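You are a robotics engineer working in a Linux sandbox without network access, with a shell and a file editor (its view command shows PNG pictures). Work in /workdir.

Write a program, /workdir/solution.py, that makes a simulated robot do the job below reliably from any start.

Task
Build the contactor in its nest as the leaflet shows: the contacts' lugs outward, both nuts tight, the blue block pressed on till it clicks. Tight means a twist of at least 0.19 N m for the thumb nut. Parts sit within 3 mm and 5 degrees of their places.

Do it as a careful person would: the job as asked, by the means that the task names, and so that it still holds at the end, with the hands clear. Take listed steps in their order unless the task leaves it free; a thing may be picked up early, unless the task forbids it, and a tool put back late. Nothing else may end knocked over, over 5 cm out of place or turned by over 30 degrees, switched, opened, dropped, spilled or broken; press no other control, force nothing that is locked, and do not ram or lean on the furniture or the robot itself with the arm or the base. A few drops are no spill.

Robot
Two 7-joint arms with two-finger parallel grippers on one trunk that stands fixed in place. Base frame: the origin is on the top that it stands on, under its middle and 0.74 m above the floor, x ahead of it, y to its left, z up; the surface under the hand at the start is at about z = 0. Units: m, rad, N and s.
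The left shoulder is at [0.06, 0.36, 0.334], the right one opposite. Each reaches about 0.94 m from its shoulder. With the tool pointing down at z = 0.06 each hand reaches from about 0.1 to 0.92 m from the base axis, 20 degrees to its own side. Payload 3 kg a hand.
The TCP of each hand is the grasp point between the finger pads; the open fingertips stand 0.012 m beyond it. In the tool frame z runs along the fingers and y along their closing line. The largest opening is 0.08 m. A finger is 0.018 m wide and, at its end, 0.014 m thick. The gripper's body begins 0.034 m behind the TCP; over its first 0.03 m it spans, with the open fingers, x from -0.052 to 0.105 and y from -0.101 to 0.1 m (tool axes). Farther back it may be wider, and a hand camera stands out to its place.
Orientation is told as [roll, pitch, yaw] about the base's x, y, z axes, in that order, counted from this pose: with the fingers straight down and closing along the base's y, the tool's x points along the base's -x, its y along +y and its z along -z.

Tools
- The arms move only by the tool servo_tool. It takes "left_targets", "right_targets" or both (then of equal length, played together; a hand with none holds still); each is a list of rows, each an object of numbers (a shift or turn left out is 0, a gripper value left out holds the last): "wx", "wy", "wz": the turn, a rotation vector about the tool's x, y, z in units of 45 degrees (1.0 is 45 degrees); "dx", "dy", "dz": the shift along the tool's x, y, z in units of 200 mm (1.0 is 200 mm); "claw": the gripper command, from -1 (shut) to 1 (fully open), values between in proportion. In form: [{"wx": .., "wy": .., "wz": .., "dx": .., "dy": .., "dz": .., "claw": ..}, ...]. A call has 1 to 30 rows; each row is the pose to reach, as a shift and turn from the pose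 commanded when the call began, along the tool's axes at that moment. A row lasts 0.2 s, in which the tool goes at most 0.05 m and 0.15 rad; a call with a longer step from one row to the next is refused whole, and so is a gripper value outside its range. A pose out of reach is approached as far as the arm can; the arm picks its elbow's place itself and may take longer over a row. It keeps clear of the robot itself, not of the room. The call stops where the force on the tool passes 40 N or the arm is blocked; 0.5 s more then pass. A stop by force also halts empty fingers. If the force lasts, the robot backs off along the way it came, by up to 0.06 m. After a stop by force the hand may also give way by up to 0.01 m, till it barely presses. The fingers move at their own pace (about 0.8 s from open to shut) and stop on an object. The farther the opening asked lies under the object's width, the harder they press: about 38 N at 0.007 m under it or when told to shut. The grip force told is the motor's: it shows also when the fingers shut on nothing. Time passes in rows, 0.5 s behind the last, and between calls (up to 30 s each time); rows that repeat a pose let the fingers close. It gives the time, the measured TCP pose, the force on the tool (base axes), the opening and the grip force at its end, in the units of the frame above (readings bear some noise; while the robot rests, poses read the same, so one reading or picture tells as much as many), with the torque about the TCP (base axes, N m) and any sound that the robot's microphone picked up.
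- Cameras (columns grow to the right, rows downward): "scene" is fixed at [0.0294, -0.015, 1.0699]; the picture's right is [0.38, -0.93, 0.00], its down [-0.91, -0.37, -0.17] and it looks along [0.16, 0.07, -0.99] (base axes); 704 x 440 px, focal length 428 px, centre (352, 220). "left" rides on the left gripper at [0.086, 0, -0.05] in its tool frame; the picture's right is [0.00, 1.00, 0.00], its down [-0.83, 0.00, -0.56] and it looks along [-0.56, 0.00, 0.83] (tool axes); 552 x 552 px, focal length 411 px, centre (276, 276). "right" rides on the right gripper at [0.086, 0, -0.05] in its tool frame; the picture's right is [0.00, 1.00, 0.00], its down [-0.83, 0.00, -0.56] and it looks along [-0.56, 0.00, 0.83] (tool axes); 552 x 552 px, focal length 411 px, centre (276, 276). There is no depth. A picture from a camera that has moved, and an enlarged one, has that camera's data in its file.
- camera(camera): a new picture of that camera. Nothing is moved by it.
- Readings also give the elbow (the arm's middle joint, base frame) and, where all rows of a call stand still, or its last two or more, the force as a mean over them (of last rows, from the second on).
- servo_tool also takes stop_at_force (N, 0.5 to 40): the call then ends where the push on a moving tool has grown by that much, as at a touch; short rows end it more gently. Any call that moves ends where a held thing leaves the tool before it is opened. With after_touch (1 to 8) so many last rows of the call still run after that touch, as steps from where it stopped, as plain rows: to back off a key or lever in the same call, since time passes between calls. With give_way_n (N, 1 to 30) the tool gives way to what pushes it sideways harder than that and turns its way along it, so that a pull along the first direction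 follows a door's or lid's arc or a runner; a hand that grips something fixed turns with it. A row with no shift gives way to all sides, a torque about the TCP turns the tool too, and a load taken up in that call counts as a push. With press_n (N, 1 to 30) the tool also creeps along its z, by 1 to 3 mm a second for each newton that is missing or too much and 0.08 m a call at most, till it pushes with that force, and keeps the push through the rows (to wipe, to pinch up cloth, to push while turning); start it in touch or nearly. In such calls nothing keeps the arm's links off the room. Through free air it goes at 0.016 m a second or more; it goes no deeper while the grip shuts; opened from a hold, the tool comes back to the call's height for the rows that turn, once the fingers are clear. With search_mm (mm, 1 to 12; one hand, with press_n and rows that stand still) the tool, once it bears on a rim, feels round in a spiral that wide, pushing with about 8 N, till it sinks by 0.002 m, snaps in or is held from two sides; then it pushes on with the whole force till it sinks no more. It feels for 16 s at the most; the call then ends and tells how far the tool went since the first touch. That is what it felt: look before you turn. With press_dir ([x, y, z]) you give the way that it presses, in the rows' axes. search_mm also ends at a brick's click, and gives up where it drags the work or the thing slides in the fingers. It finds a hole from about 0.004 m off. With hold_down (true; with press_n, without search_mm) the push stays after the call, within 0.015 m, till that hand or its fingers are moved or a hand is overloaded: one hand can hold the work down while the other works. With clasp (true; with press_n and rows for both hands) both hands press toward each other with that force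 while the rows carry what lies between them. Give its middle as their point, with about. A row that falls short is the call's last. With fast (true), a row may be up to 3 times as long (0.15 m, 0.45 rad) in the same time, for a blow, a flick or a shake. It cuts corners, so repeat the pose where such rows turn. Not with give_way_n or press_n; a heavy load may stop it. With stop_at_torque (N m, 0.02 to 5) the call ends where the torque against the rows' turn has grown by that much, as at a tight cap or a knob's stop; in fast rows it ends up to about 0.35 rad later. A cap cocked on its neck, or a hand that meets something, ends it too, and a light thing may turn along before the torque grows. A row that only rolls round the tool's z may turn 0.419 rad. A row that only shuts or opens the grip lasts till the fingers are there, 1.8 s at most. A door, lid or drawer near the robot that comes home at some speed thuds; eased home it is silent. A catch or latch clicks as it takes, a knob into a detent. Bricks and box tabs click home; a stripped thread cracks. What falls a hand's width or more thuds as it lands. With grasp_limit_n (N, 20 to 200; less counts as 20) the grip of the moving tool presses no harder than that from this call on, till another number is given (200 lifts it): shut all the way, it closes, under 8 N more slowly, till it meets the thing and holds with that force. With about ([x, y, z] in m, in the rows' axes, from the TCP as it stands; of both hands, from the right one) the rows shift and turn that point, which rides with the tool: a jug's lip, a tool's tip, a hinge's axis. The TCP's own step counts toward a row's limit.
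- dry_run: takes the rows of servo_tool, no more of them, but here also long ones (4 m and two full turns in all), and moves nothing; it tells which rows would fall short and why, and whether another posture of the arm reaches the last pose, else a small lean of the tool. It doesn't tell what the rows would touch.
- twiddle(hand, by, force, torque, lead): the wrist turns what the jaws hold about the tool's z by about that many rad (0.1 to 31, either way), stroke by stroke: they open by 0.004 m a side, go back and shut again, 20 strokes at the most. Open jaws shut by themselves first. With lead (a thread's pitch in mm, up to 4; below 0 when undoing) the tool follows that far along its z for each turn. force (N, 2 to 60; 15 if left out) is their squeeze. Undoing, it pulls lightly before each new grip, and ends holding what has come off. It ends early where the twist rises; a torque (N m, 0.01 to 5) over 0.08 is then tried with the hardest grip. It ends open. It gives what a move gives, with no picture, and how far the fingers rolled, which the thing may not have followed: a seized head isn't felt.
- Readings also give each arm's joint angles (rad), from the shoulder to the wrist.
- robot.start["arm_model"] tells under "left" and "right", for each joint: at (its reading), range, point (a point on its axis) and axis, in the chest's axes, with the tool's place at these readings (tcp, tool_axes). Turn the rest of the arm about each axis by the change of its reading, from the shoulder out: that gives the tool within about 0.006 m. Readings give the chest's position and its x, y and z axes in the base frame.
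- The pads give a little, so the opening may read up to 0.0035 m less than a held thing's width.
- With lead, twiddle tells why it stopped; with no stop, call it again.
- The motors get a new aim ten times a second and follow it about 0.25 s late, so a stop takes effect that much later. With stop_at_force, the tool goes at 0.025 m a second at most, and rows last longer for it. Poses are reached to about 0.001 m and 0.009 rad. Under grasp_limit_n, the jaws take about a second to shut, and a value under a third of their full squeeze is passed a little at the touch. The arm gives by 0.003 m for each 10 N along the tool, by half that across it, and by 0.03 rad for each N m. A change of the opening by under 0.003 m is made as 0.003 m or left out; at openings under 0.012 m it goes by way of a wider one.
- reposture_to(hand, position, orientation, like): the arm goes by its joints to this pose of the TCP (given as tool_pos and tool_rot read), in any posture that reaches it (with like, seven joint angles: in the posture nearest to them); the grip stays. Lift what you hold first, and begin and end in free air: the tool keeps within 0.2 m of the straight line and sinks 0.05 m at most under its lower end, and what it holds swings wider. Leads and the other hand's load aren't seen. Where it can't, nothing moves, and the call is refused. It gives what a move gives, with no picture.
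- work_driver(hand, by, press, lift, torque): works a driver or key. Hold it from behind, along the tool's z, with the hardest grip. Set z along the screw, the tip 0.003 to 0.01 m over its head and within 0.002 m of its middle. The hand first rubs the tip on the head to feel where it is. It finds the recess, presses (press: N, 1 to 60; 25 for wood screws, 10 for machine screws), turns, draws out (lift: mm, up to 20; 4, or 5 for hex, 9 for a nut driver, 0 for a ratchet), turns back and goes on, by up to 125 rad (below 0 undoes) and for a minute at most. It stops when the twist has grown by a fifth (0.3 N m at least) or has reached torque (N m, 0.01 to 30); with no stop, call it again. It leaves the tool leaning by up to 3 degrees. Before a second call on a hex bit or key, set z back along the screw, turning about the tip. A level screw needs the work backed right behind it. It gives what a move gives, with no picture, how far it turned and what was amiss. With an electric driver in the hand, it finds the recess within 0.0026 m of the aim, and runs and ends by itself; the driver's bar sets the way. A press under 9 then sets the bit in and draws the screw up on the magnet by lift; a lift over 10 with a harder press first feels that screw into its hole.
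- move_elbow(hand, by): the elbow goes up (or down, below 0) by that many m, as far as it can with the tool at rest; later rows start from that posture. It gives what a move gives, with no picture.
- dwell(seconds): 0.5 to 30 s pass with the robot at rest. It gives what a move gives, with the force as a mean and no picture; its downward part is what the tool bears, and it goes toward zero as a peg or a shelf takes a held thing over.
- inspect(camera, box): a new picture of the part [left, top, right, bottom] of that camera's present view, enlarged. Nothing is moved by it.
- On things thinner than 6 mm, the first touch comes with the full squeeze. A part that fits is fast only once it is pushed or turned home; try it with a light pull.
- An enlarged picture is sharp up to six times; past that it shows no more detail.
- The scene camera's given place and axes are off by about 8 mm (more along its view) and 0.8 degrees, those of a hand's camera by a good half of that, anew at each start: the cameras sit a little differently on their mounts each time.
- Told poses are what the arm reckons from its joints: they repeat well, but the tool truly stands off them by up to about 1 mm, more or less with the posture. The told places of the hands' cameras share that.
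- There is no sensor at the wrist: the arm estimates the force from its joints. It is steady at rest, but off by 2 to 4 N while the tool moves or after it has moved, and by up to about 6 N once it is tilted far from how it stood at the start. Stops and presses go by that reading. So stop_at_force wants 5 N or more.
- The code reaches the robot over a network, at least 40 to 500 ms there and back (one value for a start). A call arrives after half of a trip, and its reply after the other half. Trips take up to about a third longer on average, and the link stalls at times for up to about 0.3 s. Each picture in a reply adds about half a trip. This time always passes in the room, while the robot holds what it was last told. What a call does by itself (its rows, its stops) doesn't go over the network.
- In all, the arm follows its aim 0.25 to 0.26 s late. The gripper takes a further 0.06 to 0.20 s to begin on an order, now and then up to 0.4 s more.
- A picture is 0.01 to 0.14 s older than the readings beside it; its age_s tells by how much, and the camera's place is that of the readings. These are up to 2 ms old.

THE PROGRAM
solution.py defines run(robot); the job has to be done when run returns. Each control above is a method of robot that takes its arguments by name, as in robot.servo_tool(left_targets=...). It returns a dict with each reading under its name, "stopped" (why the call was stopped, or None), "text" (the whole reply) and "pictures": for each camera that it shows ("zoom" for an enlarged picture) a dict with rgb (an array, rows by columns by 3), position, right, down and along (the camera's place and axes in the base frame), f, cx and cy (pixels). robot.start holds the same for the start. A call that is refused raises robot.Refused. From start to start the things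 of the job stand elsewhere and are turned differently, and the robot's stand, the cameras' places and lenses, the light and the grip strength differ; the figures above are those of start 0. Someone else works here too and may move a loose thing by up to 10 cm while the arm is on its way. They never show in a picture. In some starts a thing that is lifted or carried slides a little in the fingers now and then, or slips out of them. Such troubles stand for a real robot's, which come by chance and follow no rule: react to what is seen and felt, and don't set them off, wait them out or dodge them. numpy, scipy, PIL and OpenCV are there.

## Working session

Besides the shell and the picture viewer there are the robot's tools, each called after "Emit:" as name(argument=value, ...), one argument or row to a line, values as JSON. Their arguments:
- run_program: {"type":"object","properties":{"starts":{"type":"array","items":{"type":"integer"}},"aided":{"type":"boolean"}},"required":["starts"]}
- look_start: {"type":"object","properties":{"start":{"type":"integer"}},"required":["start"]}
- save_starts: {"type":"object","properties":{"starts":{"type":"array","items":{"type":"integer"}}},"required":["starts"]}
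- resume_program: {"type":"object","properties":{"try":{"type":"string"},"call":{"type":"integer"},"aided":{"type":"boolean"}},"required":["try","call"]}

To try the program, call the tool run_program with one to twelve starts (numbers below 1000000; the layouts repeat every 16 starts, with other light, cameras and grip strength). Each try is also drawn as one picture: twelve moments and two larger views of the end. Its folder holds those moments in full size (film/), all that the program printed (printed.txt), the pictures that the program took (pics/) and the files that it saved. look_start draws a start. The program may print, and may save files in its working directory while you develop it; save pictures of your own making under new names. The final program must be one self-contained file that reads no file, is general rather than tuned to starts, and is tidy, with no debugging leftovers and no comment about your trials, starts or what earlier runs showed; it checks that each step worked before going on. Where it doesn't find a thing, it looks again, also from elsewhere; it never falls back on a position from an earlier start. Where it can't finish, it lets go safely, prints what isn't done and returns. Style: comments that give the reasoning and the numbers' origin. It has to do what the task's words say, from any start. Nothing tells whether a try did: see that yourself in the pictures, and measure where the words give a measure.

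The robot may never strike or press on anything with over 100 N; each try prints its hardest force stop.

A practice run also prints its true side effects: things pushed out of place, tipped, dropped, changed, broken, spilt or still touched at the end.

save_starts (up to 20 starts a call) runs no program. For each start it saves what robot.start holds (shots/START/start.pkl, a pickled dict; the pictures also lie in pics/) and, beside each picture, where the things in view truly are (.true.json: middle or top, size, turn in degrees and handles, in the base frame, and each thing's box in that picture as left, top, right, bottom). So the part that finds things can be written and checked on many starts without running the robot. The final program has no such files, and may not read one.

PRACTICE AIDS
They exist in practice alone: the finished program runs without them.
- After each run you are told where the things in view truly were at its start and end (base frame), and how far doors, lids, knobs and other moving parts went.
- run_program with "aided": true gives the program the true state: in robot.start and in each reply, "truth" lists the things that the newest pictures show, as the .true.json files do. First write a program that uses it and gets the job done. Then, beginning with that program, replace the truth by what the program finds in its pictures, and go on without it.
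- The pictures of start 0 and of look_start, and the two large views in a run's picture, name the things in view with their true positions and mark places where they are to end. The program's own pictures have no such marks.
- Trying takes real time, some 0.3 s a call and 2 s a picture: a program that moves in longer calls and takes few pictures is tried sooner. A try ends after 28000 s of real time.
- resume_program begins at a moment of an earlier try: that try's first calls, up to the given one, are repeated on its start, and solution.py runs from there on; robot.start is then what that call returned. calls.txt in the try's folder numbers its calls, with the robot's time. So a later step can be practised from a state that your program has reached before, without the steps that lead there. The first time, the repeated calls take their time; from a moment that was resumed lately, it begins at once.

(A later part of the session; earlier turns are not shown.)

```bash
cd /workdir && cat src/70_plan* src/80_bench*
```

```text
# --------------------------------------------------------- seats and grips

# Each step of the leaflet: the part; what it is set on; how high over its seat it first meets a pin or
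# wall, and how high it is clear of all near it (mm); and its seats in the frame (x, y, z in mm, and degrees).
Step = namedtuple("Step", "kind base entry clear seats")
STEPS = [
    Step("coil", "frame", 34, 48, [(0, 0, 12, 0)]),
    Step("spring", "frame", 6, 22, [(0, 0, 39.9, 0)]),
    Step("carrier", "frame", 5, 68, [(0, 0, 54.5, 0)]),
    Step("rail", "frame", 8, 34, [(0, y, 66, 0) for y in (-30, 30)]),
    Step("contact", "rail", 12, 28, [(x, y, 75.9, yaw) for y, yaw in ((-30, 0), (30, 180)) for x in (-30, 0, 30)]),
    Step("bridge", "carrier", 11.5, 26, [(x, 0, 82.9, 0) for x in (-30, 0, 30)]),
    Step("chute", "frame", 44, 58, [(0, 0, 75.9, 0)]),
    Step("nut", "frame", 12, 26, [(x, 0, 107.8, 0) for x in (-58, 58)]),
    Step("block", "chute", 7, 24, [(0, 0, 107.8, 0)]),
]
STEP_OF = {step.kind: step for step in STEPS}
FASTENED = ("nut", "block")     # these take a twist or a push; the others sit by their weight

# Where a part is pinched: x and y on the part, the closing line's direction (degrees), the width
# there, and the heights of the fingertips and of the top of the pinched faces.  The first list
# leaves room for the fingers at the seat, the best first; the second is only good for fetching.
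PINCHES = {
    "coil": ([(0, 0, 90, 42, 21, 28), (6, 0, 90, 42, 22, 28)], []),
    "spring": ([(0, 0, 90, 31.6, 4, 14)], []),
    "carrier": ([(0, 0, 90, 17.8, 16, 28)], [(0, 0, 0, 73.8, 16, 28), (30, 0, 90, 17.8, 16, 28), (30, 0, 0, 5, 31.5, 38)]),
    # Across its width a finger would land on the carrier, so a rail goes by its outer studs.
    "rail": ([(0, 0, 0, 65, 15.5, 21)], [(x, 0, 90, 25.9, 3, 10) for x in (0, 30, 55)] + [(30, 0, 0, 5, 16, 21)]),
    # The lug is the only grip that leaves room for the neighbours; the tips stay over the stud.
    "contact": ([(0, -16.5, 90, 2.9, 12, 19)], [(0, -14, 0, 20.8, 2.5, 19)]),
    "bridge": ([(0, 0, 90, 45.8, 5, 11), (0, 0, 0, 15.8, 5.5, 11), (0, 13, 0, 15.8, 5.5, 11)], []),
    "chute": ([(0, 0, 90, 49.9, 22, 32)], [(55, 0, 90, 49.9, 15, 32), (0, 0, 0, 22, 34, 39)]),
    "nut": ([(0, 0, 90, 24.4, 6, 14)], []),
    "block": ([(0, 0, 90, 32, 12, 26), (0, 0, 0, 39.8, 12, 26)], []),
}
# Leans of the hand about its closing line; below 0 the camera goes up.  Steep ones reach in by an arm's foot.
LEANS = (0, -15, 15, -30, 27, -40, -48, -55, -60)
# How far a part may be let slide down its stud or post where the fingers cannot follow, in mm.
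DROPS = {"coil": (0, 2), "contact": (2, 3), "bridge": (2.5, 4.5, 6.5)}

# The most that a hand can lean either way with its fingertips near the mat.  A part that is turned
# through the 80 degrees between them is well past its tipping point, and falls the rest of the way.
TURN_OVER = {30: -50, -50: 30}

# T: the hand's pose in the part's frame.  width: 0 where the pads will turn the part as they shut.
# leaves: the part's pose over a spot as it is let go there.  rest: how it then lies.
Grip = namedtuple("Grip", "T width opening cost leaves rest")
# target: the part's pose at the end.  drop: how far over its seat it is let go; None where it goes on the mat.
Plan = namedtuple("Plan", "arm part grip target drop", defaults=(None, None))


def symmetries(kind):
    return [flat(yaw=angle * DEG) for angle in range(0, 360, PERIODS[kind] or 20)]


@lru_cache(None)
def pinching(lean, tips):
    """A leaning hand with its pads' middle (8 mm past the TCP) over the origin, and its fingertips' height (mm).

    They are as low as asked, unless that would bring the palm within 4 mm of the mat.
    """
    axes = turn(y=lean * DEG)
    corner = 12 * axes[2, 2] + 9 * abs(axes[0, 2])
    height = max(tips + corner, 4 - (PALM @ axes[2]).min() / MM)
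    return pose(np.array([8 * axes[0, 2], 0, height]) * MM, axes), height - corner


def jaws_for(width):
    """Under 12 mm the jaws would go by way of a wider opening anyway."""
    return min(WIDE, max(15, width + 10))


@lru_cache(None)
def upright_grips(kind, fetching):
    """All grips on an upright part; for fetching the hand may also lean, about its closing line."""
    seating, others = PINCHES[kind]
    found = {}
    for rank, (x, y, line, width, tips, top) in enumerate(seating + others * fetching):
        for lean in LEANS if fetching else (0,):
            hand, lowest = pinching(lean, tips)
            for twin, side in itertools.product(symmetries(kind), BOTH) if lowest <= top - 5 else ():
                T = twin @ flat(x * MM, y * MM, 0, (line + 90 * side) * DEG) @ hand
                grip = Grip(T, width, jaws_for(width), 0.6 * rank + abs(lean) / 20, np.eye(4), 0)
                found[(np.round(T, 4) + 0.0).tobytes()] = grip
    return list(found.values())


@lru_cache(None)
def turning_grips(kind, number):
    """The grips that can turn a fallen part back."""
    rest, found = rests(kind)[number], []
    twins = symmetries(kind) if abs(rest.T[2, 2]) > 0.95 else [np.eye(4)]
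    for side, (lean, after) in itertools.product(BOTH, TURN_OVER.items()):
        heading = flat(*rest.point[:2] * MM, 0, np.arctan2(*rest.axis[1::-1]) + side * 90 * DEG)
        if (after - lean) * (heading[:3, 1] @ rest.axis) < 0:
            T = inv(rest.T) @ heading @ pinching(lean, max(2.5, rest.point[2] - 8))[0]
            hand = heading @ pinching(after, 2.5)[0]
            leaves = grounded(kind, (hand @ inv(T))[:3, :3])
            leaves = raised(leaves, max(0.0, (hand - leaves @ T)[2, 3]))
            found += [Grip(twin @ T, rest.width, jaws_for(rest.width), 0, leaves @ inv(twin), rest.back) for twin in twins]
    return found


def closing_lines(kind, axes):
    """Level directions in which jaws can shut on a part that is turned like this.

    Gives each one's heading, and the turn that squares the part up between the pads.
    """
    ring = [turn(z=angle * DEG)[0] for angle in range(0, 360, 90 if PERIODS[kind] else 10)]
    small, found = norm(SHAPES[kind].high - SHAPES[kind].low) < 0.07, []
    for line, skew in itertools.product(np.array([*ring, (0, 0, 1), (0, 0, -1)]) @ axes.T, span(small, 20 * DEG)):
        heading = np.arctan2(line[1], line[0]) + skew
        # Of three square axes, one is always within 36 degrees of level.
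        found += [(heading, np.cross(line, turn(z=heading)[:, 0]))] * bool(abs(line[2]) < 0.6)
    return {round(heading / DEG / 10) % 36: (heading, squaring)
            for heading, squaring in sorted(found, key=lambda pair: -norm(pair[1]))}.values()


def pinched(hand, points, half=10, depth=-1):
    """The middle and the width (mm) of those points that lie between the pads, so far from their middle line and tips."""
    x, y, z = carry(inv(hand), points).T / MM
    y = y[(abs(x) < half) & (z > depth - 12) & (z < (6 if depth > 0 else 34))]
    return ((y.min() + y.max()) / 2, np.ptp(y)) if len(y) else (0, 0)


@lru_cache(None)
def rough_grips(kind, number, attitude):
    """Grips that fetch a part as it is turned (a rotation vector), worked out from its shape."""
    shape, lying, found = SHAPES[kind], grounded(kind, turn(*attitude)), {}
    points, middle = carry(lying, np.vstack([shape.points, *shape.hulls])), carry(lying, shape.middle)
    for heading, squaring in closing_lines(kind, lying[:3, :3]):
        square, base = (points - middle) @ turn(*squaring).T + middle, flat(yaw=heading - 90 * DEG)
        length = np.ptp(points @ base[:3, 0])
        for lean, tips, x in itertools.product(LEANS, np.arange(2.5, points[:, 2].max() / MM - 4, 5), span(4, length / 9)):
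            hand = base @ flat(x) @ pinching(lean, tips)[0]
            width, (centre, room) = pinched(hand, square)[1], pinched(hand, points)
            # The widest place has to be well on the pads, or the part would be squeezed out.
            if 2.5 < width < pinched(hand, square, 5, 4)[1] + 0.4 and room < WIDE - 6:
                T = inv(lying) @ hand @ flat(y=centre * MM)
                cost = 6 + abs(lean) / 20 + abs(x) / 0.015 + norm(squaring) / (10 * DEG) + tips / 20
                found[T.tobytes()] = Grip(T, width * (norm(squaring) < 5 * DEG), jaws_for(room), cost, lying, number)
    return list(found.values())


def grips(part, fetching=True):
    """The usual grips on a part.  Only an upright one can go straight to its seat."""
    if part.askew():
        return []
    return turning_grips(part.kind, part.rest()) * fetching if part.rest() else upright_grips(part.kind, fetching)


def all_grips(part):
    attitude = untwist(flat(yaw=-yaw_of(part.stance())) @ part.T)[3:]
    return grips(part) + rough_grips(part.kind, part.rest(), tuple(np.round(attitude, 2)))


def strain_cost(strain):
    """Near the limit it rises steeply, as a dry run is then likely to fail."""
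    return 1.5 * strain ** 4 + 80 * max(0.0, strain - 0.93)


def picks(relief, arm, T, choice):
    """The grips that an arm has reach and room for on a part at T, each with its cost."""
    if not choice:
        return
    hands = np.array([T @ grip.T for grip in choice])
    strains = np.maximum(arm.strain(hands), arm.strain(raised(hands, 0.045)))
    for grip, hand, strain in zip(choice, hands, strains):
        tightness = relief.tightness(arm, hand, grip.opening) if strain <= 1 else None
        if tightness is not None:
            yield grip.cost + tightness + strain_cost(strain), grip


def seatings(relief, arm, kind, grip, seat):
    """The ways to set a part that is held by this grip on a seat, each with its cost, pose and drop."""
    for twin in symmetries(kind):
        hand = seat @ twin @ grip.T
        strain = arm.strain([hand, raised(hand, 0.08)]).max()
        for drop in DROPS.get(kind, (0,)) if strain <= 1 else ():
            tightness = relief.tightness(arm, raised(hand, drop * MM), release(grip))
            if tightness is not None:
                yield tightness + 0.5 * drop + strain_cost(strain), seat @ twin, drop * MM
                break


def release(grip):
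    return min(grip.opening, max(13, (grip.width or WIDE) + 6))


def direct_plans(relief, arm, part, seats):
    """Plans that take a part straight to one of these seats, each with its cost."""
    for cost, grip in picks(relief, arm, part.T, grips(part, False)):
        for seat in seats:
            for more, target, drop in seatings(relief, arm, part.kind, grip, seat):
                spin = abs(wrap(yaw_of(target) - yaw_of(part.T)))
                yield cost + more + 0.2 * spin, Plan(arm, part, grip, target, drop)


def first(plans):
    return next((plan for plan in plans if plan), None)


def cheapest(rated, count=None):
    return [plan for _, plan in sorted(rated, key=rating_of)[:count]]


def free_spots(relief, kind, near, shunned):
    """Poses on bare mat between the arms' feet, where the mat is sure to be: roomy and near ones first.

    shunned lists places to keep away from, each with its distance.
    """
    x, y = np.meshgrid(np.arange(0.12, 0.5, 0.02), np.arange(-0.32, 0.33, 0.02))
    spots = np.c_[x.ravel(), y.ravel()]
    for place, distance in shunned:
        spots = spots[norm(spots - place[:2], axis=1) > distance]
    cells = np.round((spots - relief.FIRST) / MM).astype(int)
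    room = cv2.distanceTransform(np.uint8(relief.grown[0] == 0), cv2.DIST_L2, 3)[cells[:, 1], cells[:, 0]] * MM
    shape = SHAPES[kind]
    order = np.argsort(0.1 * norm(spots - near[:2], axis=1) - np.minimum(room, 0.05 + shape.high[0]))
    poses = (flat(*spots[i], 0, angle * DEG) for i in order[:120:4] for angle in range(0, 360, 30))
    return [T for T in poses if relief.under(carry(T, shape.points[::4]), 12).max() == 0]


# --------------------------------------------------- knowing what is where

DOWN = -34.28 * DEG         # the lean at which a hand's camera looks straight down
# Where the camera goes to survey the mat: x, y and height.  The first four cover it;
# the rest see past the arms' feet, the post and the frame, and out to the arms' reach.
STATIONS = [(0.28, 0.45, 0.55), (0.28, 0.15, 0.55), (0.28, -0.15, 0.55), (0.28, -0.45, 0.55),
            (0.16, -0.1, 0.42), (0.45, -0.15, 0.5), (0.45, -0.6, 0.5), (0.16, -0.65, 0.5),
            (0.16, 0.1, 0.42), (0.45, 0.15, 0.5), (0.45, 0.6, 0.5), (0.16, 0.65, 0.5)]
CLOSER = [(x, y, 0.33) for y in span(4, 0.15) for x in (0.2, 0.42)]      # for what those have not shown


def viewpoint(point, yaw, distance, lean=0.0):
    """The hand's pose from which its camera looks at a point."""
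    axes = turn(z=yaw) @ turn(y=lean)
    return pose(point - axes @ (CAMERA[:3, 3] + distance * CAMERA[:3, 2]), axes)


def round_about(point, yaw, distance):
    """Viewpoints of a point, beginning with those that are nearest to this heading and distance."""
    return (viewpoint(point, yaw + roll, distance + more, lean)
            for roll in (0, 0.7, -0.7, 1.5, -1.5) for more in (0, 0.07) for lean in (-15 * DEG, DOWN))


class Bench:
    """What stands where, and the ways of the arms among it."""

    def __init__(self, robot):
        self.robot = robot
        self.arms = [Arm(robot, hand) for hand in ("left", "right")]
        self.frame = self.nest = self.leaflet = None
        self.loose, self.placed = [], []
        self.fallen = set()     # the kinds of which a part may lie another way up

    @property
    def assembly(self):
        return [self.frame, self.nest, *self.placed] if self.frame else []

    @property
    def fixed(self):
        return self.assembly + [self.leaflet] * bool(self.leaflet)

    def relief(self):
        return Relief(self.fixed + self.loose)

    def besides(self, part):
        return self.fixed + [other for other in self.loose if other is not part]

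    def crowded(self, part):
        """Whether another thing stands within 4 mm of a part."""
        return Relief(self.besides(part)).under(carry(part.T, part.shape.points), 4).max() > 0

    def at_frame(self, point):
        return norm(point[:2] - self.frame.T[:2, 3]) < 0.1

    def wanted(self):
        """How many of each kind have still to be built in."""
        return Counter({step.kind: len(step.seats) for step in STEPS}) - Counter(part.kind for part in self.placed)

    def missing(self):
        return self.wanted() - Counter(part.kind for part in self.loose)

    def travel(self, arm, goal, opening=None, load=None, relief=None):
        """Takes the hand to goal by a clear way, if there is one that the arm can follow."""
        self.clear_for(arm)
        way = (relief or self.relief()).route(arm, arm.aim, goal, load)
        if way is None or not arm.can(thinned(way)):
            return False
        arm.move(way, opening)
        arm.aim = arm.told()        # the robot rounds each aim, and that would add up
        return True

    def look_from(self, arm, poses):
        """A view from the first of these poses that the hand has reach and ample room for, or None."""
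        relief = self.relief()
        for T in poses:
            if arm.strain([T])[0] < 1 and relief.tightness(arm, T, WIDE) == 0 and self.travel(arm, T, WIDE, None, relief):
                return arm.look()
        return None

    def park(self, arm):
        if not arm.parked:
            way = self.relief().route(arm, arm.aim, arm.home)
            if way is not None and arm.can(thinned(way)):
                arm.move(way)
            else:       # going by its joints, the hand may sink 0.05 m; the leaflet is 0.27 m high
                arm.rise(max(0.0, 0.4 - arm.aim[2, 3]))
            arm.unwind()

    def clear_for(self, arm):
        for other in self.arms:
            if other is not arm:
                self.park(other)

    def survey(self, stations):
        for x, y, height in stations:
            arm = self.arms[int(y < 0)]
            if self.travel(arm, viewpoint((x, y, 0), np.pi, height, DOWN), WIDE):
                yield arm.look_closely()

    def take_stock(self):
        """Finds the frame and the leaflet, gauges the cameras on the frame, and then finds the parts."""
        for arm in self.arms:
            arm.rise(max(0.0, 0.4 - arm.aim[2, 3]))
            arm.unwind()
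        views, stands = [], []
        for view in self.survey(STATIONS):
            views.append(view)
            stands += find(view, ["stand"], [])
            self.leaflet = find_leaflet(views) if len(views) >= 4 else None
            if self.leaflet and max(stands, key=rating_of, default=(0,))[0] > 0.45:
                break
        else:
            raise Trouble("the frame or the leaflet is not to be seen")
        T = max(stands, key=rating_of)[1].T
        self.frame, self.nest = Thing("frame", T), Thing("nest", T)
        for arm in reversed(self.arms):
            self.gauge(arm)
        for view in views:
            view.T = view.told @ view.arm.mount
        self.leaflet = find_leaflet(views) or self.leaflet
        fit(views, {self.leaflet: spread(4, 4, 0, 0, 0, 1.5)}, reaches=(8, 6, 4, 3))
        self.merge(found for view in views for found in find(view, self.wanted(), self.fixed))
        self.search(self.wanted(), STATIONS[4:])

    def gauge(self, arm):
        """Measures how the camera truly sits on the hand, from views of the frame from all round."""
        middle = carry(self.frame.T, (0, 0, 0.04))
        outward = np.r_[unit(middle[:2] - arm.shoulder[:2]), 0]
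        inward = np.arctan2(-outward[1], -outward[0])
        for rolls in ((80, 10, -70, -150), (-120, -40, 40, 100)):
            views = [self.look_from(arm, (viewpoint(middle + shift * outward, inward + arm.side * roll * DEG, distance + more)
                                          for shift in (0, 0.05, 0.1) for more in (0, 0.06)))
                     for roll, distance in zip(rolls, (0.33, 0.26, 0.33, 0.26))]
            views, stand = list(filter(None, views)), Thing("stand", self.frame.T)
            mount, sureness = calibrated(views, stand)
            if sureness > 0.45:
                break
        else:
            raise Trouble(f"the {arm.hand} camera could not be gauged on the frame")
        arm.mount = arm.mount @ mount
        self.frame.T = self.nest.T = stand.T
        fit(views, {self.frame: spread(0.7, 0.7, 0, 0, 0, 0.7), self.nest: spread(0.7, 0.7, 0, 0, 0, 0.7)})

    def merge(self, finds):
        """Adds the best rated finds to the loose parts; a second find in the same place is the same part."""
        for rating, part in sorted(finds, key=rating_of, reverse=True):
            near = any(other.shape.near(carry(inv(other.T), part.middle()), 6 * MM) for other in self.loose)
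            if not near and (rating > 0.6 or rating > 0.45 and part.kind in self.missing()):
                self.loose.append(part)

    def note(self, view, held=()):
        """Brings the loose parts up to date with a picture: forgets those that are gone, adds those that have come.

        Gives those that it shows to be still there.
        """
        around, sure, doubted = [*self.fixed, *held], [], []
        signs = evidence(view, around)
        for part in [part for part in self.loose if view.inside(view.project(part.corners())).all() and not part.propped()]:
            trial = Thing(part.kind, part.T)
            sureness = settle(view, trial, [*self.besides(part), *held], 5)
            filled, _, colour = likeness(view, trial, signs)
            if filled > 0.75 and colour > 0.5 and sureness > 0.4:
                part.T = trial.T if MM * view.scale(part.T[:3, 3]) > 1.2 else part.T
                sure.append(part)
            elif np.mean(signs[silhouette(view, [part]) > 0] == 0) < 0.15:      # not merely hidden
                self.loose.remove(part)
                doubted += [part] * bool(likeness(view, part, signs)[0] > 0.2)
        self.merge(find(view, self.wanted(), around + self.loose, self.fallen))
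        # Where something still stands and nothing better was found, the old part is kept.
        self.merge((0.5, part) for part in doubted)
        return sure

    def reconsider(self, view, part):
        """Judges anew, from close by, which way up a part lies."""
        for rating, thing in find(view, [part.kind], self.besides(part), self.fallen):
            change = inv(part.T) @ thing.T
            turned = min(norm(untwist(change @ twin)[3:]) for twin in symmetries(part.kind)) > 15 * DEG
            if rating > 0.6 and turned and part.shape.near(carry(change, part.shape.middle), 6 * MM):
                part.T = thing.T

    def search(self, kinds, stations=STATIONS):
        """Looks over the mat till no part of these kinds is missing; says whether that came about."""
        looks = self.survey(stations)
        while set(kinds) & set(self.missing()):
            view = next(looks, None)
            if view is None:
                return False
            self.note(view)
        return True

    def nooks(self, near):
        """Where a falling part may have been caught, the nearest first: at the loose parts, round the frame and on it."""
        points = [np.r_[point[:2], 0.015] for point in (near, *(part.middle() for part in self.loose))]
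        points += list(carry(self.frame.T, [(0, 0, 0.05), (0, 0, 0.097), *((0.08 * s, 0, 0.015) for s in BOTH),
                                            *((0, 0.06 * s, 0.015) for s in BOTH)]))
        chosen = []
        for point in sorted(points, key=lambda point: norm(point - near)):
            chosen += [point] * all(norm(point - other) > 0.045 for other in chosen)
        return chosen

    def close_views(self, point):
        """Views of a point from three sides; none if neither hand gets at least two."""
        for arm in sorted(self.arms, key=lambda arm: -arm.side * point[1]):
            inward = np.arctan2(*(arm.shoulder - point)[1::-1])
            views = list(filter(None, (self.look_from(arm, round_about(point, inward + arm.side * roll * DEG, 0.2))
                                       for roll in (35, -45, -125))))
            if len(views) > 1:
                return views
        return []

    def hunt(self, kind, points):
        """Looks closely round these points for a part that may lie on or against others; says whether it found one."""
        for point in points:
            views = self.close_views(point)
            for view in views * bool(self.at_frame(point)):
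                self.register(view)
            known = [thing for thing in self.fixed + self.loose if norm(thing.middle() - point) < 0.25]
            sureness, part = find_propped(views, kind, point, known)
            if sureness > 0.5:
                if not part.propped():
                    part.T = flat(*part.stance()[:2, 3], 0, yaw_of(part.stance())) @ rests(kind)[part.rest()].T
                self.loose.append(part)
                return True
        return False

    def find_again(self, kind, arm):
        """Looks for a part that has got lost: under the hand first, and then everywhere."""
        self.fallen.add(kind)
        before, (x, y), nooks = list(self.loose), arm.aim[:2, 3], self.nooks(arm.aim[:3, 3])
        self.note(arm.look())
        if not (self.search([kind], [(max(x, 0.16), y, 0.35)]) or self.hunt(kind, nooks[:2])):
            self.search([kind]) or self.hunt(kind, nooks[2:]) or self.search([kind], CLOSER)
        for part in [part for part in self.loose if part.kind == kind and part not in before and not part.propped()]:
            if self.crowded(part):      # from above, a part that leans on its neighbour may seem to lie flat
                self.loose.remove(part)
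                self.hunt(kind, [part.middle()]) or self.loose.append(part)

    def register(self, view, held=()):
        """Corrects a view by the assembly, so that it tells places on the frame truly; gives the assembly's support."""
        told, riders, landmarks = view.T, [*view.fingers, *held], self.assembly
        inside, everything = [inv(told) @ thing.T for thing in riders], [*landmarks, *held]
        # The arm stands off its told pose by a few millimetres, differently in each posture.
        play = spread(1.5, 1.5, 1.5, 0.12, 0.12, 0.12)

        def place(T):
            view.T = T
            for thing, relative in zip(riders, inside):
                thing.T = T @ relative

        def aligned(T):
            place(T)
            fit([view], dict.fromkeys(landmarks), held, (2.5, 1.8, 1.2, 0.9), play)
            marks = np.concatenate([borne_out(view, thing, everything) for thing in landmarks])
            return marks.sum() / max(len(marks), 100), view.T

        sureness, T = aligned(view.arm.slack @ told)
        if sureness < 0.65:
            place(told)
            plainest = max(landmarks, key=lambda thing: len(view.visible(thing, everything)))
            poses = plainest.T @ lattice(span(5, 1.3), span(5, 1.3), span(1, 2), 0, 0, 0)
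            sighting = best_fit(view, plainest, poses, play, [thing for thing in everything if thing is not plainest], 0.7)[1]
            sureness, T = max((sureness, T), aligned(plainest.T @ inv(sighting) @ told), key=rating_of)
        if sureness > 0.45:
            place(T)
            settled = {part: spread(0.3, 0.3, 0.2, 0.2, 0.2, 0.3) for part in self.placed}
            fit([view], {self.frame: None, self.nest: spread(0.3, 0.3, 0, 0, 0, 0.2), **settled}, held,
                (1.2, 0.9, 0.7, 0.5), play)
            view.arm.slack = view.T @ inv(told)
        place(view.arm.slack @ told)
        return sureness
```

```bash
cd /workdir && sed -n 1,290p src/90_job*
```

```text
# ---------------------------------------------------------------- planning

def hover(plan):
    """Where the hand waits over a part: the fingertips some 50 mm up, over any loose part."""
    hand = plan.part.T @ plan.grip.T
    return raised(hand, max(0.065, plan.part.top() + 0.025) - hand[2, 3])


def offer(plan):
    """Where the hand first holds a part over its target."""
    return raised(plan.target @ plan.grip.T, (25 if plan.drop is None else STEP_OF[plan.part.kind].clear) * MM)


def set_downs(relief, plan, spots):
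    """The plan, completed with each of these spots that it has room for; each with its cost and the spot's number."""
    yaw = yaw_of(plan.part.T @ plan.grip.T)
    for number, spot in enumerate(spots):
        target = spot @ plan.grip.leaves
        for cost, _ in picks(relief, plan.arm, target, [plan.grip]):
            yield cost + 0.3 * abs(wrap(yaw_of(target @ plan.grip.T) - yaw)), number, plan._replace(target=target, drop=None)


def load(kind, inside):
    return carry(inside, SHAPES[kind].points[::6])


class Planner(Bench):
    """Chooses which arm takes which part, how, and where to."""

    def __init__(self, robot):
        super().__init__(robot)
        self.failures = Counter()       # grips that went wrong, so that others are tried next
        self.shunned = []               # spots that turned out not to be bare

    def open_seats(self, step):
        seats = [self.frame.T @ flat(x * MM, y * MM, z * MM, yaw * DEG) for x, y, z, yaw in step.seats]
        taken = [part.seat[:3, 3] for part in self.placed if part.kind == step.kind]
        return [seat for seat in seats if all(norm(seat[:3, 3] - place) > 0.01 for place in taken)]

    def relief_for(self, step, others=()):
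        """The bench as it will be when a step begins."""
        built = [Thing(earlier.kind, seat) for earlier in STEPS[:STEPS.index(step)] for seat in self.open_seats(earlier)]
        return Relief([*self.fixed, *built, *others])

    def handicap(self, arm, grip):
        """Changing arms costs a little; a grip that has failed, more."""
        return 0.7 * arm.parked + 1.5 * self.failures[arm, grip.T.tobytes()]

    def reaches(self, arm, part, grip, relief):
        """Tries a grip on a part in a dry run."""
        self.clear_for(arm)
        there = relief.route(arm, arm.aim, hover(Plan(arm, part, grip)))
        return there and arm.can([*thinned(there), part.T @ grip.T])

    def workable(self, plan, relief):
        """Tries the whole of a plan in a dry run."""
        arm, grip = plan.arm, plan.grip
        self.clear_for(arm)
        there = relief.route(arm, arm.aim, hover(plan))
        over = there and relief.route(arm, hover(plan), offer(plan), load(plan.part.kind, inv(grip.T)))
        return over and arm.can([*thinned(there), plan.part.T @ grip.T, hover(plan), *thinned(over), plan.target @ grip.T])

    def choose(self, rated, relief, count=30):
        """The cheapest plan that its arm can carry out."""
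        plans = cheapest(((cost + self.handicap(plan.arm, plan.grip), plan) for cost, plan in rated), count)
        for arm in dict.fromkeys(plan.arm for plan in plans):
            for plan in plans:
                if plan.arm is arm and self.workable(plan, relief):
                    return plan
        return None

    def seating_plan(self, parts):
        """A plan that takes one of these parts straight to a seat."""
        relief, seats = self.relief(), self.open_seats(STEP_OF[parts[0].kind])
        return self.choose((pair for arm in self.arms for part in parts for pair in direct_plans(relief, arm, part, seats)),
                           relief)

    def fetch_plan(self, part, choice, shunned=()):
        """A plan that sets a part down where it can be taken straight to its seat, or that turns a fallen one back."""
        step, relief = STEP_OF[part.kind], self.relief()
        rated = [(cost + self.handicap(arm, grip), (arm, grip)) for arm in self.arms
                 for cost, grip in picks(relief, arm, part.T, choice(part))]
        if not rated:
            return None
        others = [other for other in self.loose if other is not part]
        without, later, seats = Relief(self.fixed + others), self.relief_for(step, others), self.open_seats(step)
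        spots = free_spots(without, part.kind, part.T[:3, 3], [*self.shunned, *shunned])

        @lru_cache(None)
        def worth(number, rest):
            ahead = Thing(part.kind, spots[number] @ rests(part.kind)[rest].T)
            return min((cost for arm in self.arms for cost, _ in
                        (picks(without, arm, ahead.T, grips(ahead)) if rest else direct_plans(later, arm, ahead, seats))),
                       default=99)

        for arm, grip in cheapest(rated, 100):
            if self.reaches(arm, part, grip, relief):
                plans = ((cost + worth(number, grip.rest), plan)
                         for cost, number, plan in set_downs(without, Plan(arm, part, grip), spots))
                plan = self.choose(itertools.islice((pair for pair in plans if pair[0] < 99), 30), relief, 8)
                if plan:
                    return plan
        return None

    def unblocking_plan(self, part, choice):
        """A plan that fetches away a neighbour which stands in the way of a good grip on a part."""
        alone = Relief([*self.fixed, part])
        neighbours = {other: Relief([other]) for other in self.loose
                      if other is not part and norm(other.T[:2, 3] - part.T[:2, 3]) < 0.3}
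        rated = []
        for arm in self.arms:
            for cost, grip in picks(alone, arm, part.T, choice(part)):
                blockers = [other for other, relief in neighbours.items()
                            if relief.tightness(arm, part.T @ grip.T, grip.opening) is None]
                rated += [(cost + len(blockers), (arm, grip, blockers))] * bool(blockers)
        # A leaning hand takes up to 0.25 m of room.
        fetch = lru_cache(None)(lambda other: self.fetch_plan(other, choice, [(part.T[:3, 3], 0.27)]))
        return first(fetch(other) for arm, grip, blockers in cheapest(rated, 40)
                     if self.reaches(arm, part, grip, alone) for other in blockers)

    def freeing_plan(self, parts):
        """A plan that moves one of these parts, or what is in its way; the usual grips are tried first."""
        return first(planner(part, choice) for choice in (grips, all_grips)
                     for planner in (self.fetch_plan, self.unblocking_plan) for part in parts)

    def hemmed_in(self, part):
        """Whether the growing contactor would take the room that a hand needs for this part."""
        step = STEP_OF[part.kind]
        if STEPS.index(step) <= 3 or norm(part.T[:2, 3] - self.frame.T[:2, 3]) > 0.22:
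            return False
        later = self.relief_for(step, [part])
        return not any(any(picks(later, arm, part.T, grips(part, False))) for arm in self.arms)


# ----------------------------------------------------------------- the job

class Job(Planner):
    def __init__(self, robot):
        super().__init__(robot)
        self.plan = None        # the plan being carried out
        self.inside = None      # its part's pose in the hand's frame, while it is held
        self.imprint = None     # how its edges showed when it was taken

    # -- taking and setting down

    def sight(self, view, part):
        """Brings a part's pose up to date; says whether the view showed enough to tell that, or that it is gone."""
        if part.propped():
            if self.at_frame(part.middle()):
                self.register(view, [Thing(part.kind, part.T)])
            poses = lattice(span(2, 1.5), span(2, 1.5), 0, 0, 0, 0) @ part.T
            sureness, T = best_fit(view, part, poses, spread(1, 1, 0.5, 1, 1, 1), self.besides(part), 0.75)
            part.T = T if sureness > 0.45 else part.T
            return sureness > 0.45
        sure = part in self.note(view)
        if part in self.loose and part.kind in self.fallen:
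            self.reconsider(view, part)
        return sure or part not in self.loose

    def stand_over(self, plan):
        if not self.travel(plan.arm, hover(plan), plan.grip.opening):
            raise Trouble(f"no clear way to the {plan.part.kind}")
        return plan.arm.look()

    def approach(self, plan):
        """Brings the open fingers round a part, after a look.  Gives False where it is not as the plan took it to be."""
        arm, part, grip = plan.arm, plan.part, plan.grip
        planned = part.T

        def as_planned():
            return (part in self.loose and norm(untwist(inv(planned) @ part.T) / spread(8, 8, 8, 8, 8, 8)) < 1
                    and self.relief().tightness(arm, part.T @ grip.T, grip.opening) is not None)

        view = self.stand_over(plan)
        if not self.sight(view, part):      # a leaning hand has a long part half out of its view
            wider = self.look_from(arm, round_about(part.middle(), yaw_of(arm.aim), 0.24))
            if wider:
                self.sight(wider, part)
                view = self.stand_over(plan) if as_planned() else wider
        for last in (False, False, True):
            if not as_planned():
                return False
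            hand = part.T @ grip.T
            goal = arm.corrected(arm.seen(view), hand)
            sideways = norm(goal[:2, 3] - arm.aim[:2, 3])
            arm.move([raised(goal, max(0.0, part.top() + 0.018 - hand[2, 3]))])
            if sideways < 3 * MM or last:
                break
            view = arm.look()
            self.sight(view, part)
        if arm.feel(goal, 4 * MM):
            if arm.aim[2, 3] - goal[2, 3] > 2 * MM:
                raise Trouble(f"the fingers met something over the {part.kind}")
            arm.rise(2 * MM)        # tips that bear on something would drag as they shut
        return True

    def measure_grip(self, plan):
        """The pads have squared the part up, and it still lies where it lay: the best time to measure it."""
        view, kind = plan.arm.look(), plan.part.kind
        if plan.part.propped() and self.at_frame(plan.part.middle()):
            self.register(view, [Thing(kind, plan.part.T)])
        hand, planned = plan.arm.seen(view), plan.part.T @ plan.grip.T
        ground = flat(*hand[:2, 3], 0, yaw_of(hand))
        part = Thing(kind, ground @ inv(flat(*planned[:2, 3], 0, yaw_of(planned))) @ plan.part.T)
        poses = ground @ lattice(span(6, 1), span(2, 1), 0, 0, 0, 0) @ inv(ground) @ part.T
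        sureness, part.T = best_fit(view, part, poses, part.freedom(1.5, 0.25, 2), self.assembly, 0.6)
        if sureness < 0.4:
            raise Trouble(f"the {kind} is not to be seen in the fingers")
        return inv(hand) @ part.T, imprint_of(view, part, self.assembly)

    def grasp(self, plan):
        """Shuts the fingers, measures how the part lies in them, and lifts it."""
        arm, grip = plan.arm, plan.grip
        if arm.grip(0) or arm.opening < 1 or grip.width and abs(arm.opening - grip.width + 1) > 4:
            raise Trouble(f"the fingers closed to {arm.opening:.1f} mm on the {plan.part.kind}")
        self.inside, self.imprint = self.measure_grip(plan) if grip.width else (inv(grip.T), None)
        self.loose.remove(plan.part)
        arm.rise(0.04, 0.015)

    def gripping(self):
        return self.inside is not None and self.plan.arm.opening > max(1.0, self.plan.grip.width - 5)

    def held(self, view):
        """Measures how the part lies in the fingers now; gives it as a thing in that view."""
        hand, others = view.arm.seen(view), self.assembly
        part = Thing(self.plan.part.kind, hand @ self.inside, self.imprint)
        if not self.gripping():
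            raise Trouble(f"the {part.kind} has slipped out of the fingers")
        if self.imprint is not None and len(view.visible(part, others)) > 0.4 * len(view.visible(part, ())):
            if follow(view, part, others) < 0.35:
                self.imprint = None
                raise Trouble(f"the {part.kind} has turned in the fingers")
            self.inside = inv(hand) @ part.T
        return part

    def bring(self, plan):
        if not self.travel(plan.arm, offer(plan), load=load(plan.part.kind, self.inside)):
            raise Trouble(f"no clear way with the {plan.part.kind}")

    def let_go(self, plan):
        plan.arm.grip(release(plan.grip))
        self.inside = None
        plan.arm.rise(max(0.02, offer(plan)[2, 3] + 0.015 - plan.arm.aim[2, 3]), 0.015)

    def set_down(self, plan):
        """Sets the held part down on the mat, by touch."""
        arm, grip, relief = plan.arm, plan.grip, self.relief()
        self.bring(plan)
        view = arm.look()
        part = self.held(view)
        self.note(view, [part])
        landed = Thing(part.kind, plan.target @ inv(grip.leaves) @ rests(part.kind)[grip.rest].T)
        unknown = evidence(view, [*self.fixed, *self.loose, part])[silhouette(view, [landed]) > 0] > 0
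        # A part whose pose in the fingers is not known may itself show as something unknown.
        if self.crowded(landed) or self.imprint is not None and unknown.sum() > 0.1 * unknown.size:
            self.shunned.append((landed.T[:3, 3], 0.07))
            raise Trouble(f"the spot for the {part.kind} is not bare")
        hand = plan.target @ inv(self.inside)
        if relief.tightness(arm, hand, release(grip)) is None:      # no room to make up for a slide in the fingers
            hand = plan.target @ grip.T
        goal = arm.corrected(arm.seen(view), hand)
        arm.feel(raised(goal, 6 * MM), 4 * MM) or arm.feel(raised(goal, -1.5 * MM))
        self.let_go(plan)
        self.loose.append(landed)
        self.note(arm.look())

    # -- building in

    def base_of(self, plan):
        """The part that bears the plan's seat; None where the frame does."""
        bases = [part for part in self.placed if part.kind == STEP_OF[plan.part.kind].base]
        return min(bases, key=lambda part: norm(part.T[:3, 3] - plan.target[:3, 3]), default=None)

    def seat_of(self, plan):
        base = self.base_of(plan)
        return flat(*base.T[:3, 3], yaw_of(base.T)) @ inv(base.seat) @ plan.target if base else plan.target

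    def compare(self, plan):
        """Looks; gives the view, the hand's pose, and the pose that would seat its part."""
        view = plan.arm.look()
        if self.register(view, [Thing(plan.part.kind, plan.arm.seen(view) @ self.inside)]) < 0.3:
            raise Trouble("the frame is not to be seen where it stood")
        self.held(view)
        if tilt_of(self.inside) > 10 * DEG:     # the fingers would no longer fit in beside the seat
            raise Trouble(f"the {plan.part.kind} hangs askew in the fingers")
        return view, plan.arm.seen(view), self.seat_of(plan) @ inv(self.inside)

    def line_up(self, plan, heights, shift):
        """Comes down over the seat by stages, correcting at each; gives the aim that will seat the part."""
        arm = plan.arm
```

```bash
cd /workdir && sed -n 291,600p src/90_job*
```

```text
        for height in heights:
            _, now, wanted = self.compare(plan)
            wanted = wanted @ flat(x=shift)
            goal = arm.corrected(now, wanted)
            off, askew = norm((wanted @ self.inside - now @ self.inside)[:2, 3]), norm(untwist(inv(now) @ wanted)[3:])
            if now[2, 3] - wanted[2, 3] < heights[-1] + 1.5 * MM and off < 0.75 * MM and askew < 0.7 * DEG:
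                break
            across = [raised(goal, arm.aim[2, 3] - goal[2, 3])] * bool(off > 2 * MM)
            arm.move([*across, raised(goal, height)], stride=0.01, stop_at_force=2 * TOUCH)
        return goal

    def lower(self, plan, goal):
        """Goes down toward the seat by touch; gives how far the part is then seen to be over it."""
        step = STEP_OF[plan.part.kind]
        # The carrier rocks on its spring too lightly to be felt.  So a bridge first goes
        # just past its post's tip, and only goes on if the carrier is seen to have stayed put.
        rocks = step.base == "carrier"
        for height in [(step.entry - 4) * MM] * rocks + [plan.drop or -1 * MM]:
            stopped = plan.arm.feel(raised(goal, height))
            view, now, wanted = self.compare(plan)
            if rocks and support(view, self.base_of(plan), [*self.assembly, Thing(step.kind, now @ self.inside)]) < 0.45:
                return step.entry * MM
            if stopped:
                break
        return (now @ self.inside - wanted @ self.inside)[2, 3]

    def insert(self, plan):
        """Brings the held part onto its seat, till it is there by touch and by sight."""
        arm, step = plan.arm, STEP_OF[plan.part.kind]
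        over = (step.entry + 2.5) * MM
        # A nut rests on the first turn of the thread, 4.5 mm up; the block on its catch, 1 mm up.
        enough = {"nut": 7, "block": 2.5}.get(step.kind, 1.5) * MM + plan.drop
        # The camera is least sure along its own view, so later tries are shifted that way.
        for attempt, shift in enumerate((0, 0, 1, -1)):
            goal = self.line_up(plan, [over + 5 * MM] * (attempt == 0) + [over] * 4, shift * MM)
            left = self.lower(plan, goal)
            if left < enough:
                return
            arm.rise(goal[2, 3] + over - arm.aim[2, 3], 5 * MM)
        raise Trouble(f"the {step.kind} stops {left / MM:.0f} mm over its seat")

    def sitting(self, plan, view, heights):
        """For a part that was let go at its seat: its support and pose at each of these heights (mm)."""
        kind = plan.part.kind
        self.register(view, [Thing(kind, self.seat_of(plan))])
        # Its pin or walls leave a part about 0.6 mm of play.
        freedom, found = spread(0.6, 0.6, 0.3, 0.7, 0.7, 2 * bool(PERIODS[kind])), []
        for height in heights:
            part = Thing(kind, raised(self.seat_of(plan), height * MM))
            poses = part.T @ lattice(span(1, 0.8), span(1, 0.8), 0, 0, 0, 0)
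            found.append(best_fit(view, part, poses, freedom, self.assembly, 0.5, 3))
        return found

    def centre_on_nut(self, plan):
        """Sets the open fingers level with the nut again, and round its axis; gives its height over the seat."""
        arm = plan.arm
        for _ in range(3):
            view = arm.look()
            sureness, T = max(self.sitting(plan, view, range(7)), key=rating_of)
            if sureness > 0.5:
                hand = arm.seen(view)
                arm.move([arm.corrected(hand, flat(*T[:2, 3], T[2, 3] + plan.grip.T[2, 3], yaw_of(hand)))])
                return T[2, 3] - plan.target[2, 3]
            # The wrist turns toward the middle of its range, for a look from another side.
            arm.move([arm.aim @ flat(yaw=-0.7 * arm.side * np.sign(arm.wrists(arm.aim[None])[1][0]))])
        raise Trouble("a nut is not to be seen on its stud")

    def run_down(self, plan):
        """Runs the nut down its stud with a light twist."""
        arm, off_centre, self.inside = plan.arm, abs(self.inside[0, 3]), None
        if off_centre > 1.5 * MM:
            arm.grip(plan.grip.opening)
            self.centre_on_nut(plan)
        for _ in range(10):     # the thread takes 35 rad, and a call ends after some 15
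            bound = arm.screw(31, 0.08, 15)
            down = self.centre_on_nut(plan) < 2 * MM
            if bound and down:
                return
            if bound:           # it has caught askew
                arm.screw(-4, 0.3, 60)
        raise Trouble("a nut does not run down its stud")

    def tighten(self, plan):
        """Twists with the hardest grip till the wrist has twice felt well over the 0.19 N m asked."""
        felt = 0
        # The pads slip near 0.4 N m; a weak grip may have to do with less than 0.3.
        for torque in (0.3, 0.3, 0.3, 0.3, 0.26, 0.26, 0.26, 0.23, 0.23, 0.23):
            felt += plan.arm.screw(2, torque, 60)
            if felt == 2:
                return
            self.centre_on_nut(plan)
        raise Trouble("a nut does not get tight")

    def fasten(self, plan):
        try:
            self.run_down(plan)
            self.tighten(plan)
        except Trouble as trouble:      # a nut that is on its thread cannot be lifted off for a new start
            raise DeadEnd(trouble) from None

    def press(self, plan):
        for force in (20, 30, None):
            if any(word in sound for sound in plan.arm.sounds for word in ("snap", "click")):
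                return
            if force:
                plan.arm.push(force)
        raise Trouble("the block does not click")

    def check(self, plan, done):
        """Books a part that has left the fingers, if it is seen to sit and nothing else is to be done to it.

        One that hangs higher on its pin, or is not fastened, is loose again.
        """
        arm, kind, perched = plan.arm, plan.part.kind, []
        view = arm.look()
        for roll in (0.6, -1.2, 2, None):
            (sureness, T), *higher = found = self.sitting(plan, view, (0, 3.5, 6, 9, 12))
            perched.append(max(higher if done else found, key=rating_of))
            # The spring's bright wire shows its edges poorly.
            if done and sureness > max(0.45 if kind == "spring" else 0.55, perched[-1][0] - 0.05):
                part = Thing(kind, T)
                part.seat = plan.target
                self.placed.append(part)
                return True
            if roll:
                view = self.look_from(arm, round_about(plan.target[:3, 3], yaw_of(arm.aim) + roll, 0.18)) or arm.look()
        sureness, T = max(perched, key=rating_of)
        self.loose += [Thing(kind, T)] * (sureness > 0.55)
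        return False

    def build_in(self, plan):
        kind = plan.part.kind
        self.bring(plan)
        plan.arm.sounds.clear()
        self.insert(plan)
        if kind == "nut":
            self.fasten(plan)
        if kind == "block":
            self.press(plan)
        self.let_go(plan)
        if not self.check(plan, True):
            raise (DeadEnd if kind in FASTENED else Trouble)(f"the {kind} is not to be seen sitting in its place")

    # -- the order of work

    def carry_out(self, plan):
        self.plan = plan
        if self.approach(plan):
            self.grasp(plan)
            (self.set_down if plan.drop is None else self.build_in)(plan)
        else:
            self.failures[plan.arm, plan.grip.T.tobytes()] += 0.3
        self.plan = None

    def put_back(self):
        """Sets the held part down on the nearest free spot."""
        arm, kind, relief = self.plan.arm, self.plan.part.kind, self.relief()
        spots = free_spots(relief, kind, arm.aim[:3, 3], self.shunned)
        for plan in cheapest((cost, plan) for cost, _, plan in itertools.islice(set_downs(relief, self.plan, spots), 60)):
            way = relief.route(arm, arm.aim, offer(plan), load(kind, self.inside))
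            if way and arm.can([*thinned(way), plan.target @ plan.grip.T]):
                return self.set_down(plan)
        raise Trouble(f"there is no spot to set the {kind} down")

    def back_off(self):
        """Takes the hand up clear after a setback; fingers that hold nothing open first."""
        arm = self.plan.arm
        if not self.gripping():
            self.inside = None
            arm.grip(max(arm.opening, release(self.plan.grip)))
        arm.rise(max(0.0, (0.17 if self.at_frame(arm.aim[:3, 3]) else 0.07) - arm.aim[2, 3]), 0.01)

    def recover(self):
        """Frees the hand after a setback, and finds the part again."""
        plan, arm = self.plan, self.plan.arm
        self.failures[arm, plan.grip.T.tobytes()] += 1
        over_seat = self.inside is not None and plan.drop is not None and norm((arm.aim - offer(plan))[:2, 3]) < 0.03
        self.back_off()
        if self.gripping():
            self.put_back()
        elif not (over_seat and self.check(plan, plan.part.kind not in FASTENED)):
            self.loose = [part for part in self.loose if part is not plan.part]
            self.find_again(plan.part.kind, arm)
        self.plan = None

    def next_plan(self, step):
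        """The next thing to do toward a step: to build a part in, to fetch one nearer, or to make room."""
        for arm in self.arms:
            if abs(arm.read("joint angles")[2]) > 1.3:      # the elbow has drifted aside
                self.park(arm)
        if not any(part.kind == step.kind for part in self.loose):
            self.find_again(step.kind, min(self.arms, key=lambda arm: arm.parked))
        # First to go are parts that lie on others, and those that the contactor will hem in.
        plan = (self.freeing_plan([part for part in self.loose if part.propped() and part.kind != step.kind])
                or first(self.fetch_plan(part, grips) for part in self.loose if not self.placed and self.hemmed_in(part)))
        parts = [part for part in self.loose if part.kind == step.kind]
        if not parts:
            raise DeadEnd(f"no further {step.kind} is to be seen")
        parts = [part for part in parts if part.propped()] or parts
        plan = plan or self.seating_plan(parts) or self.freeing_plan(parts)
        if not plan:        # they are looked for anew, in case they were misjudged
            self.loose = [part for part in self.loose if part not in parts]
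            raise Trouble(f"no {step.kind} can be taken from where it lies")
        return plan

    def add_part(self, step):
        """Works till one more part of this step sits."""
        count, setbacks = len(self.placed), 0
        for _ in range(40):
            try:
                self.recover() if self.plan else self.carry_out(self.next_plan(step))
            except DeadEnd:
                raise
            except Trouble as trouble:
                print("Setback:", trouble)
                setbacks += 1
            if len(self.placed) > count:
                return
            if setbacks > 7:
                break
        raise Trouble(f"no further {step.kind} could be built in")

    def work(self):
        if not self.frame:
            self.take_stock()
        for step in STEPS:
            while self.open_seats(step):
                self.add_part(step)

    def withdraw(self):
        """Leaves nothing in the fingers, and takes both hands clear."""
        if self.plan:
            with suppress(Trouble):
                self.back_off()
                if self.gripping():
                    self.put_back()
        if self.gripping():     # it found no free spot: the part is lowered till it rests, where the hand is
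            with suppress(Trouble):
                self.plan.arm.feel(raised(self.plan.arm.aim, -self.plan.arm.aim[2, 3]), 5 * MM)
                self.plan.arm.grip(release(self.plan.grip))
        for arm in self.arms:
            with suppress(Trouble):
                self.park(arm)


def run(robot):
    job = Job(robot)
    try:
        job.work()
        print("The contactor is built.")
    except Trouble as trouble:
        print(f"Not finished: {trouble}.  Not built in:", ", ".join(f"{n} x {kind}" for kind, n in job.wanted().items()))
    job.withdraw()
```

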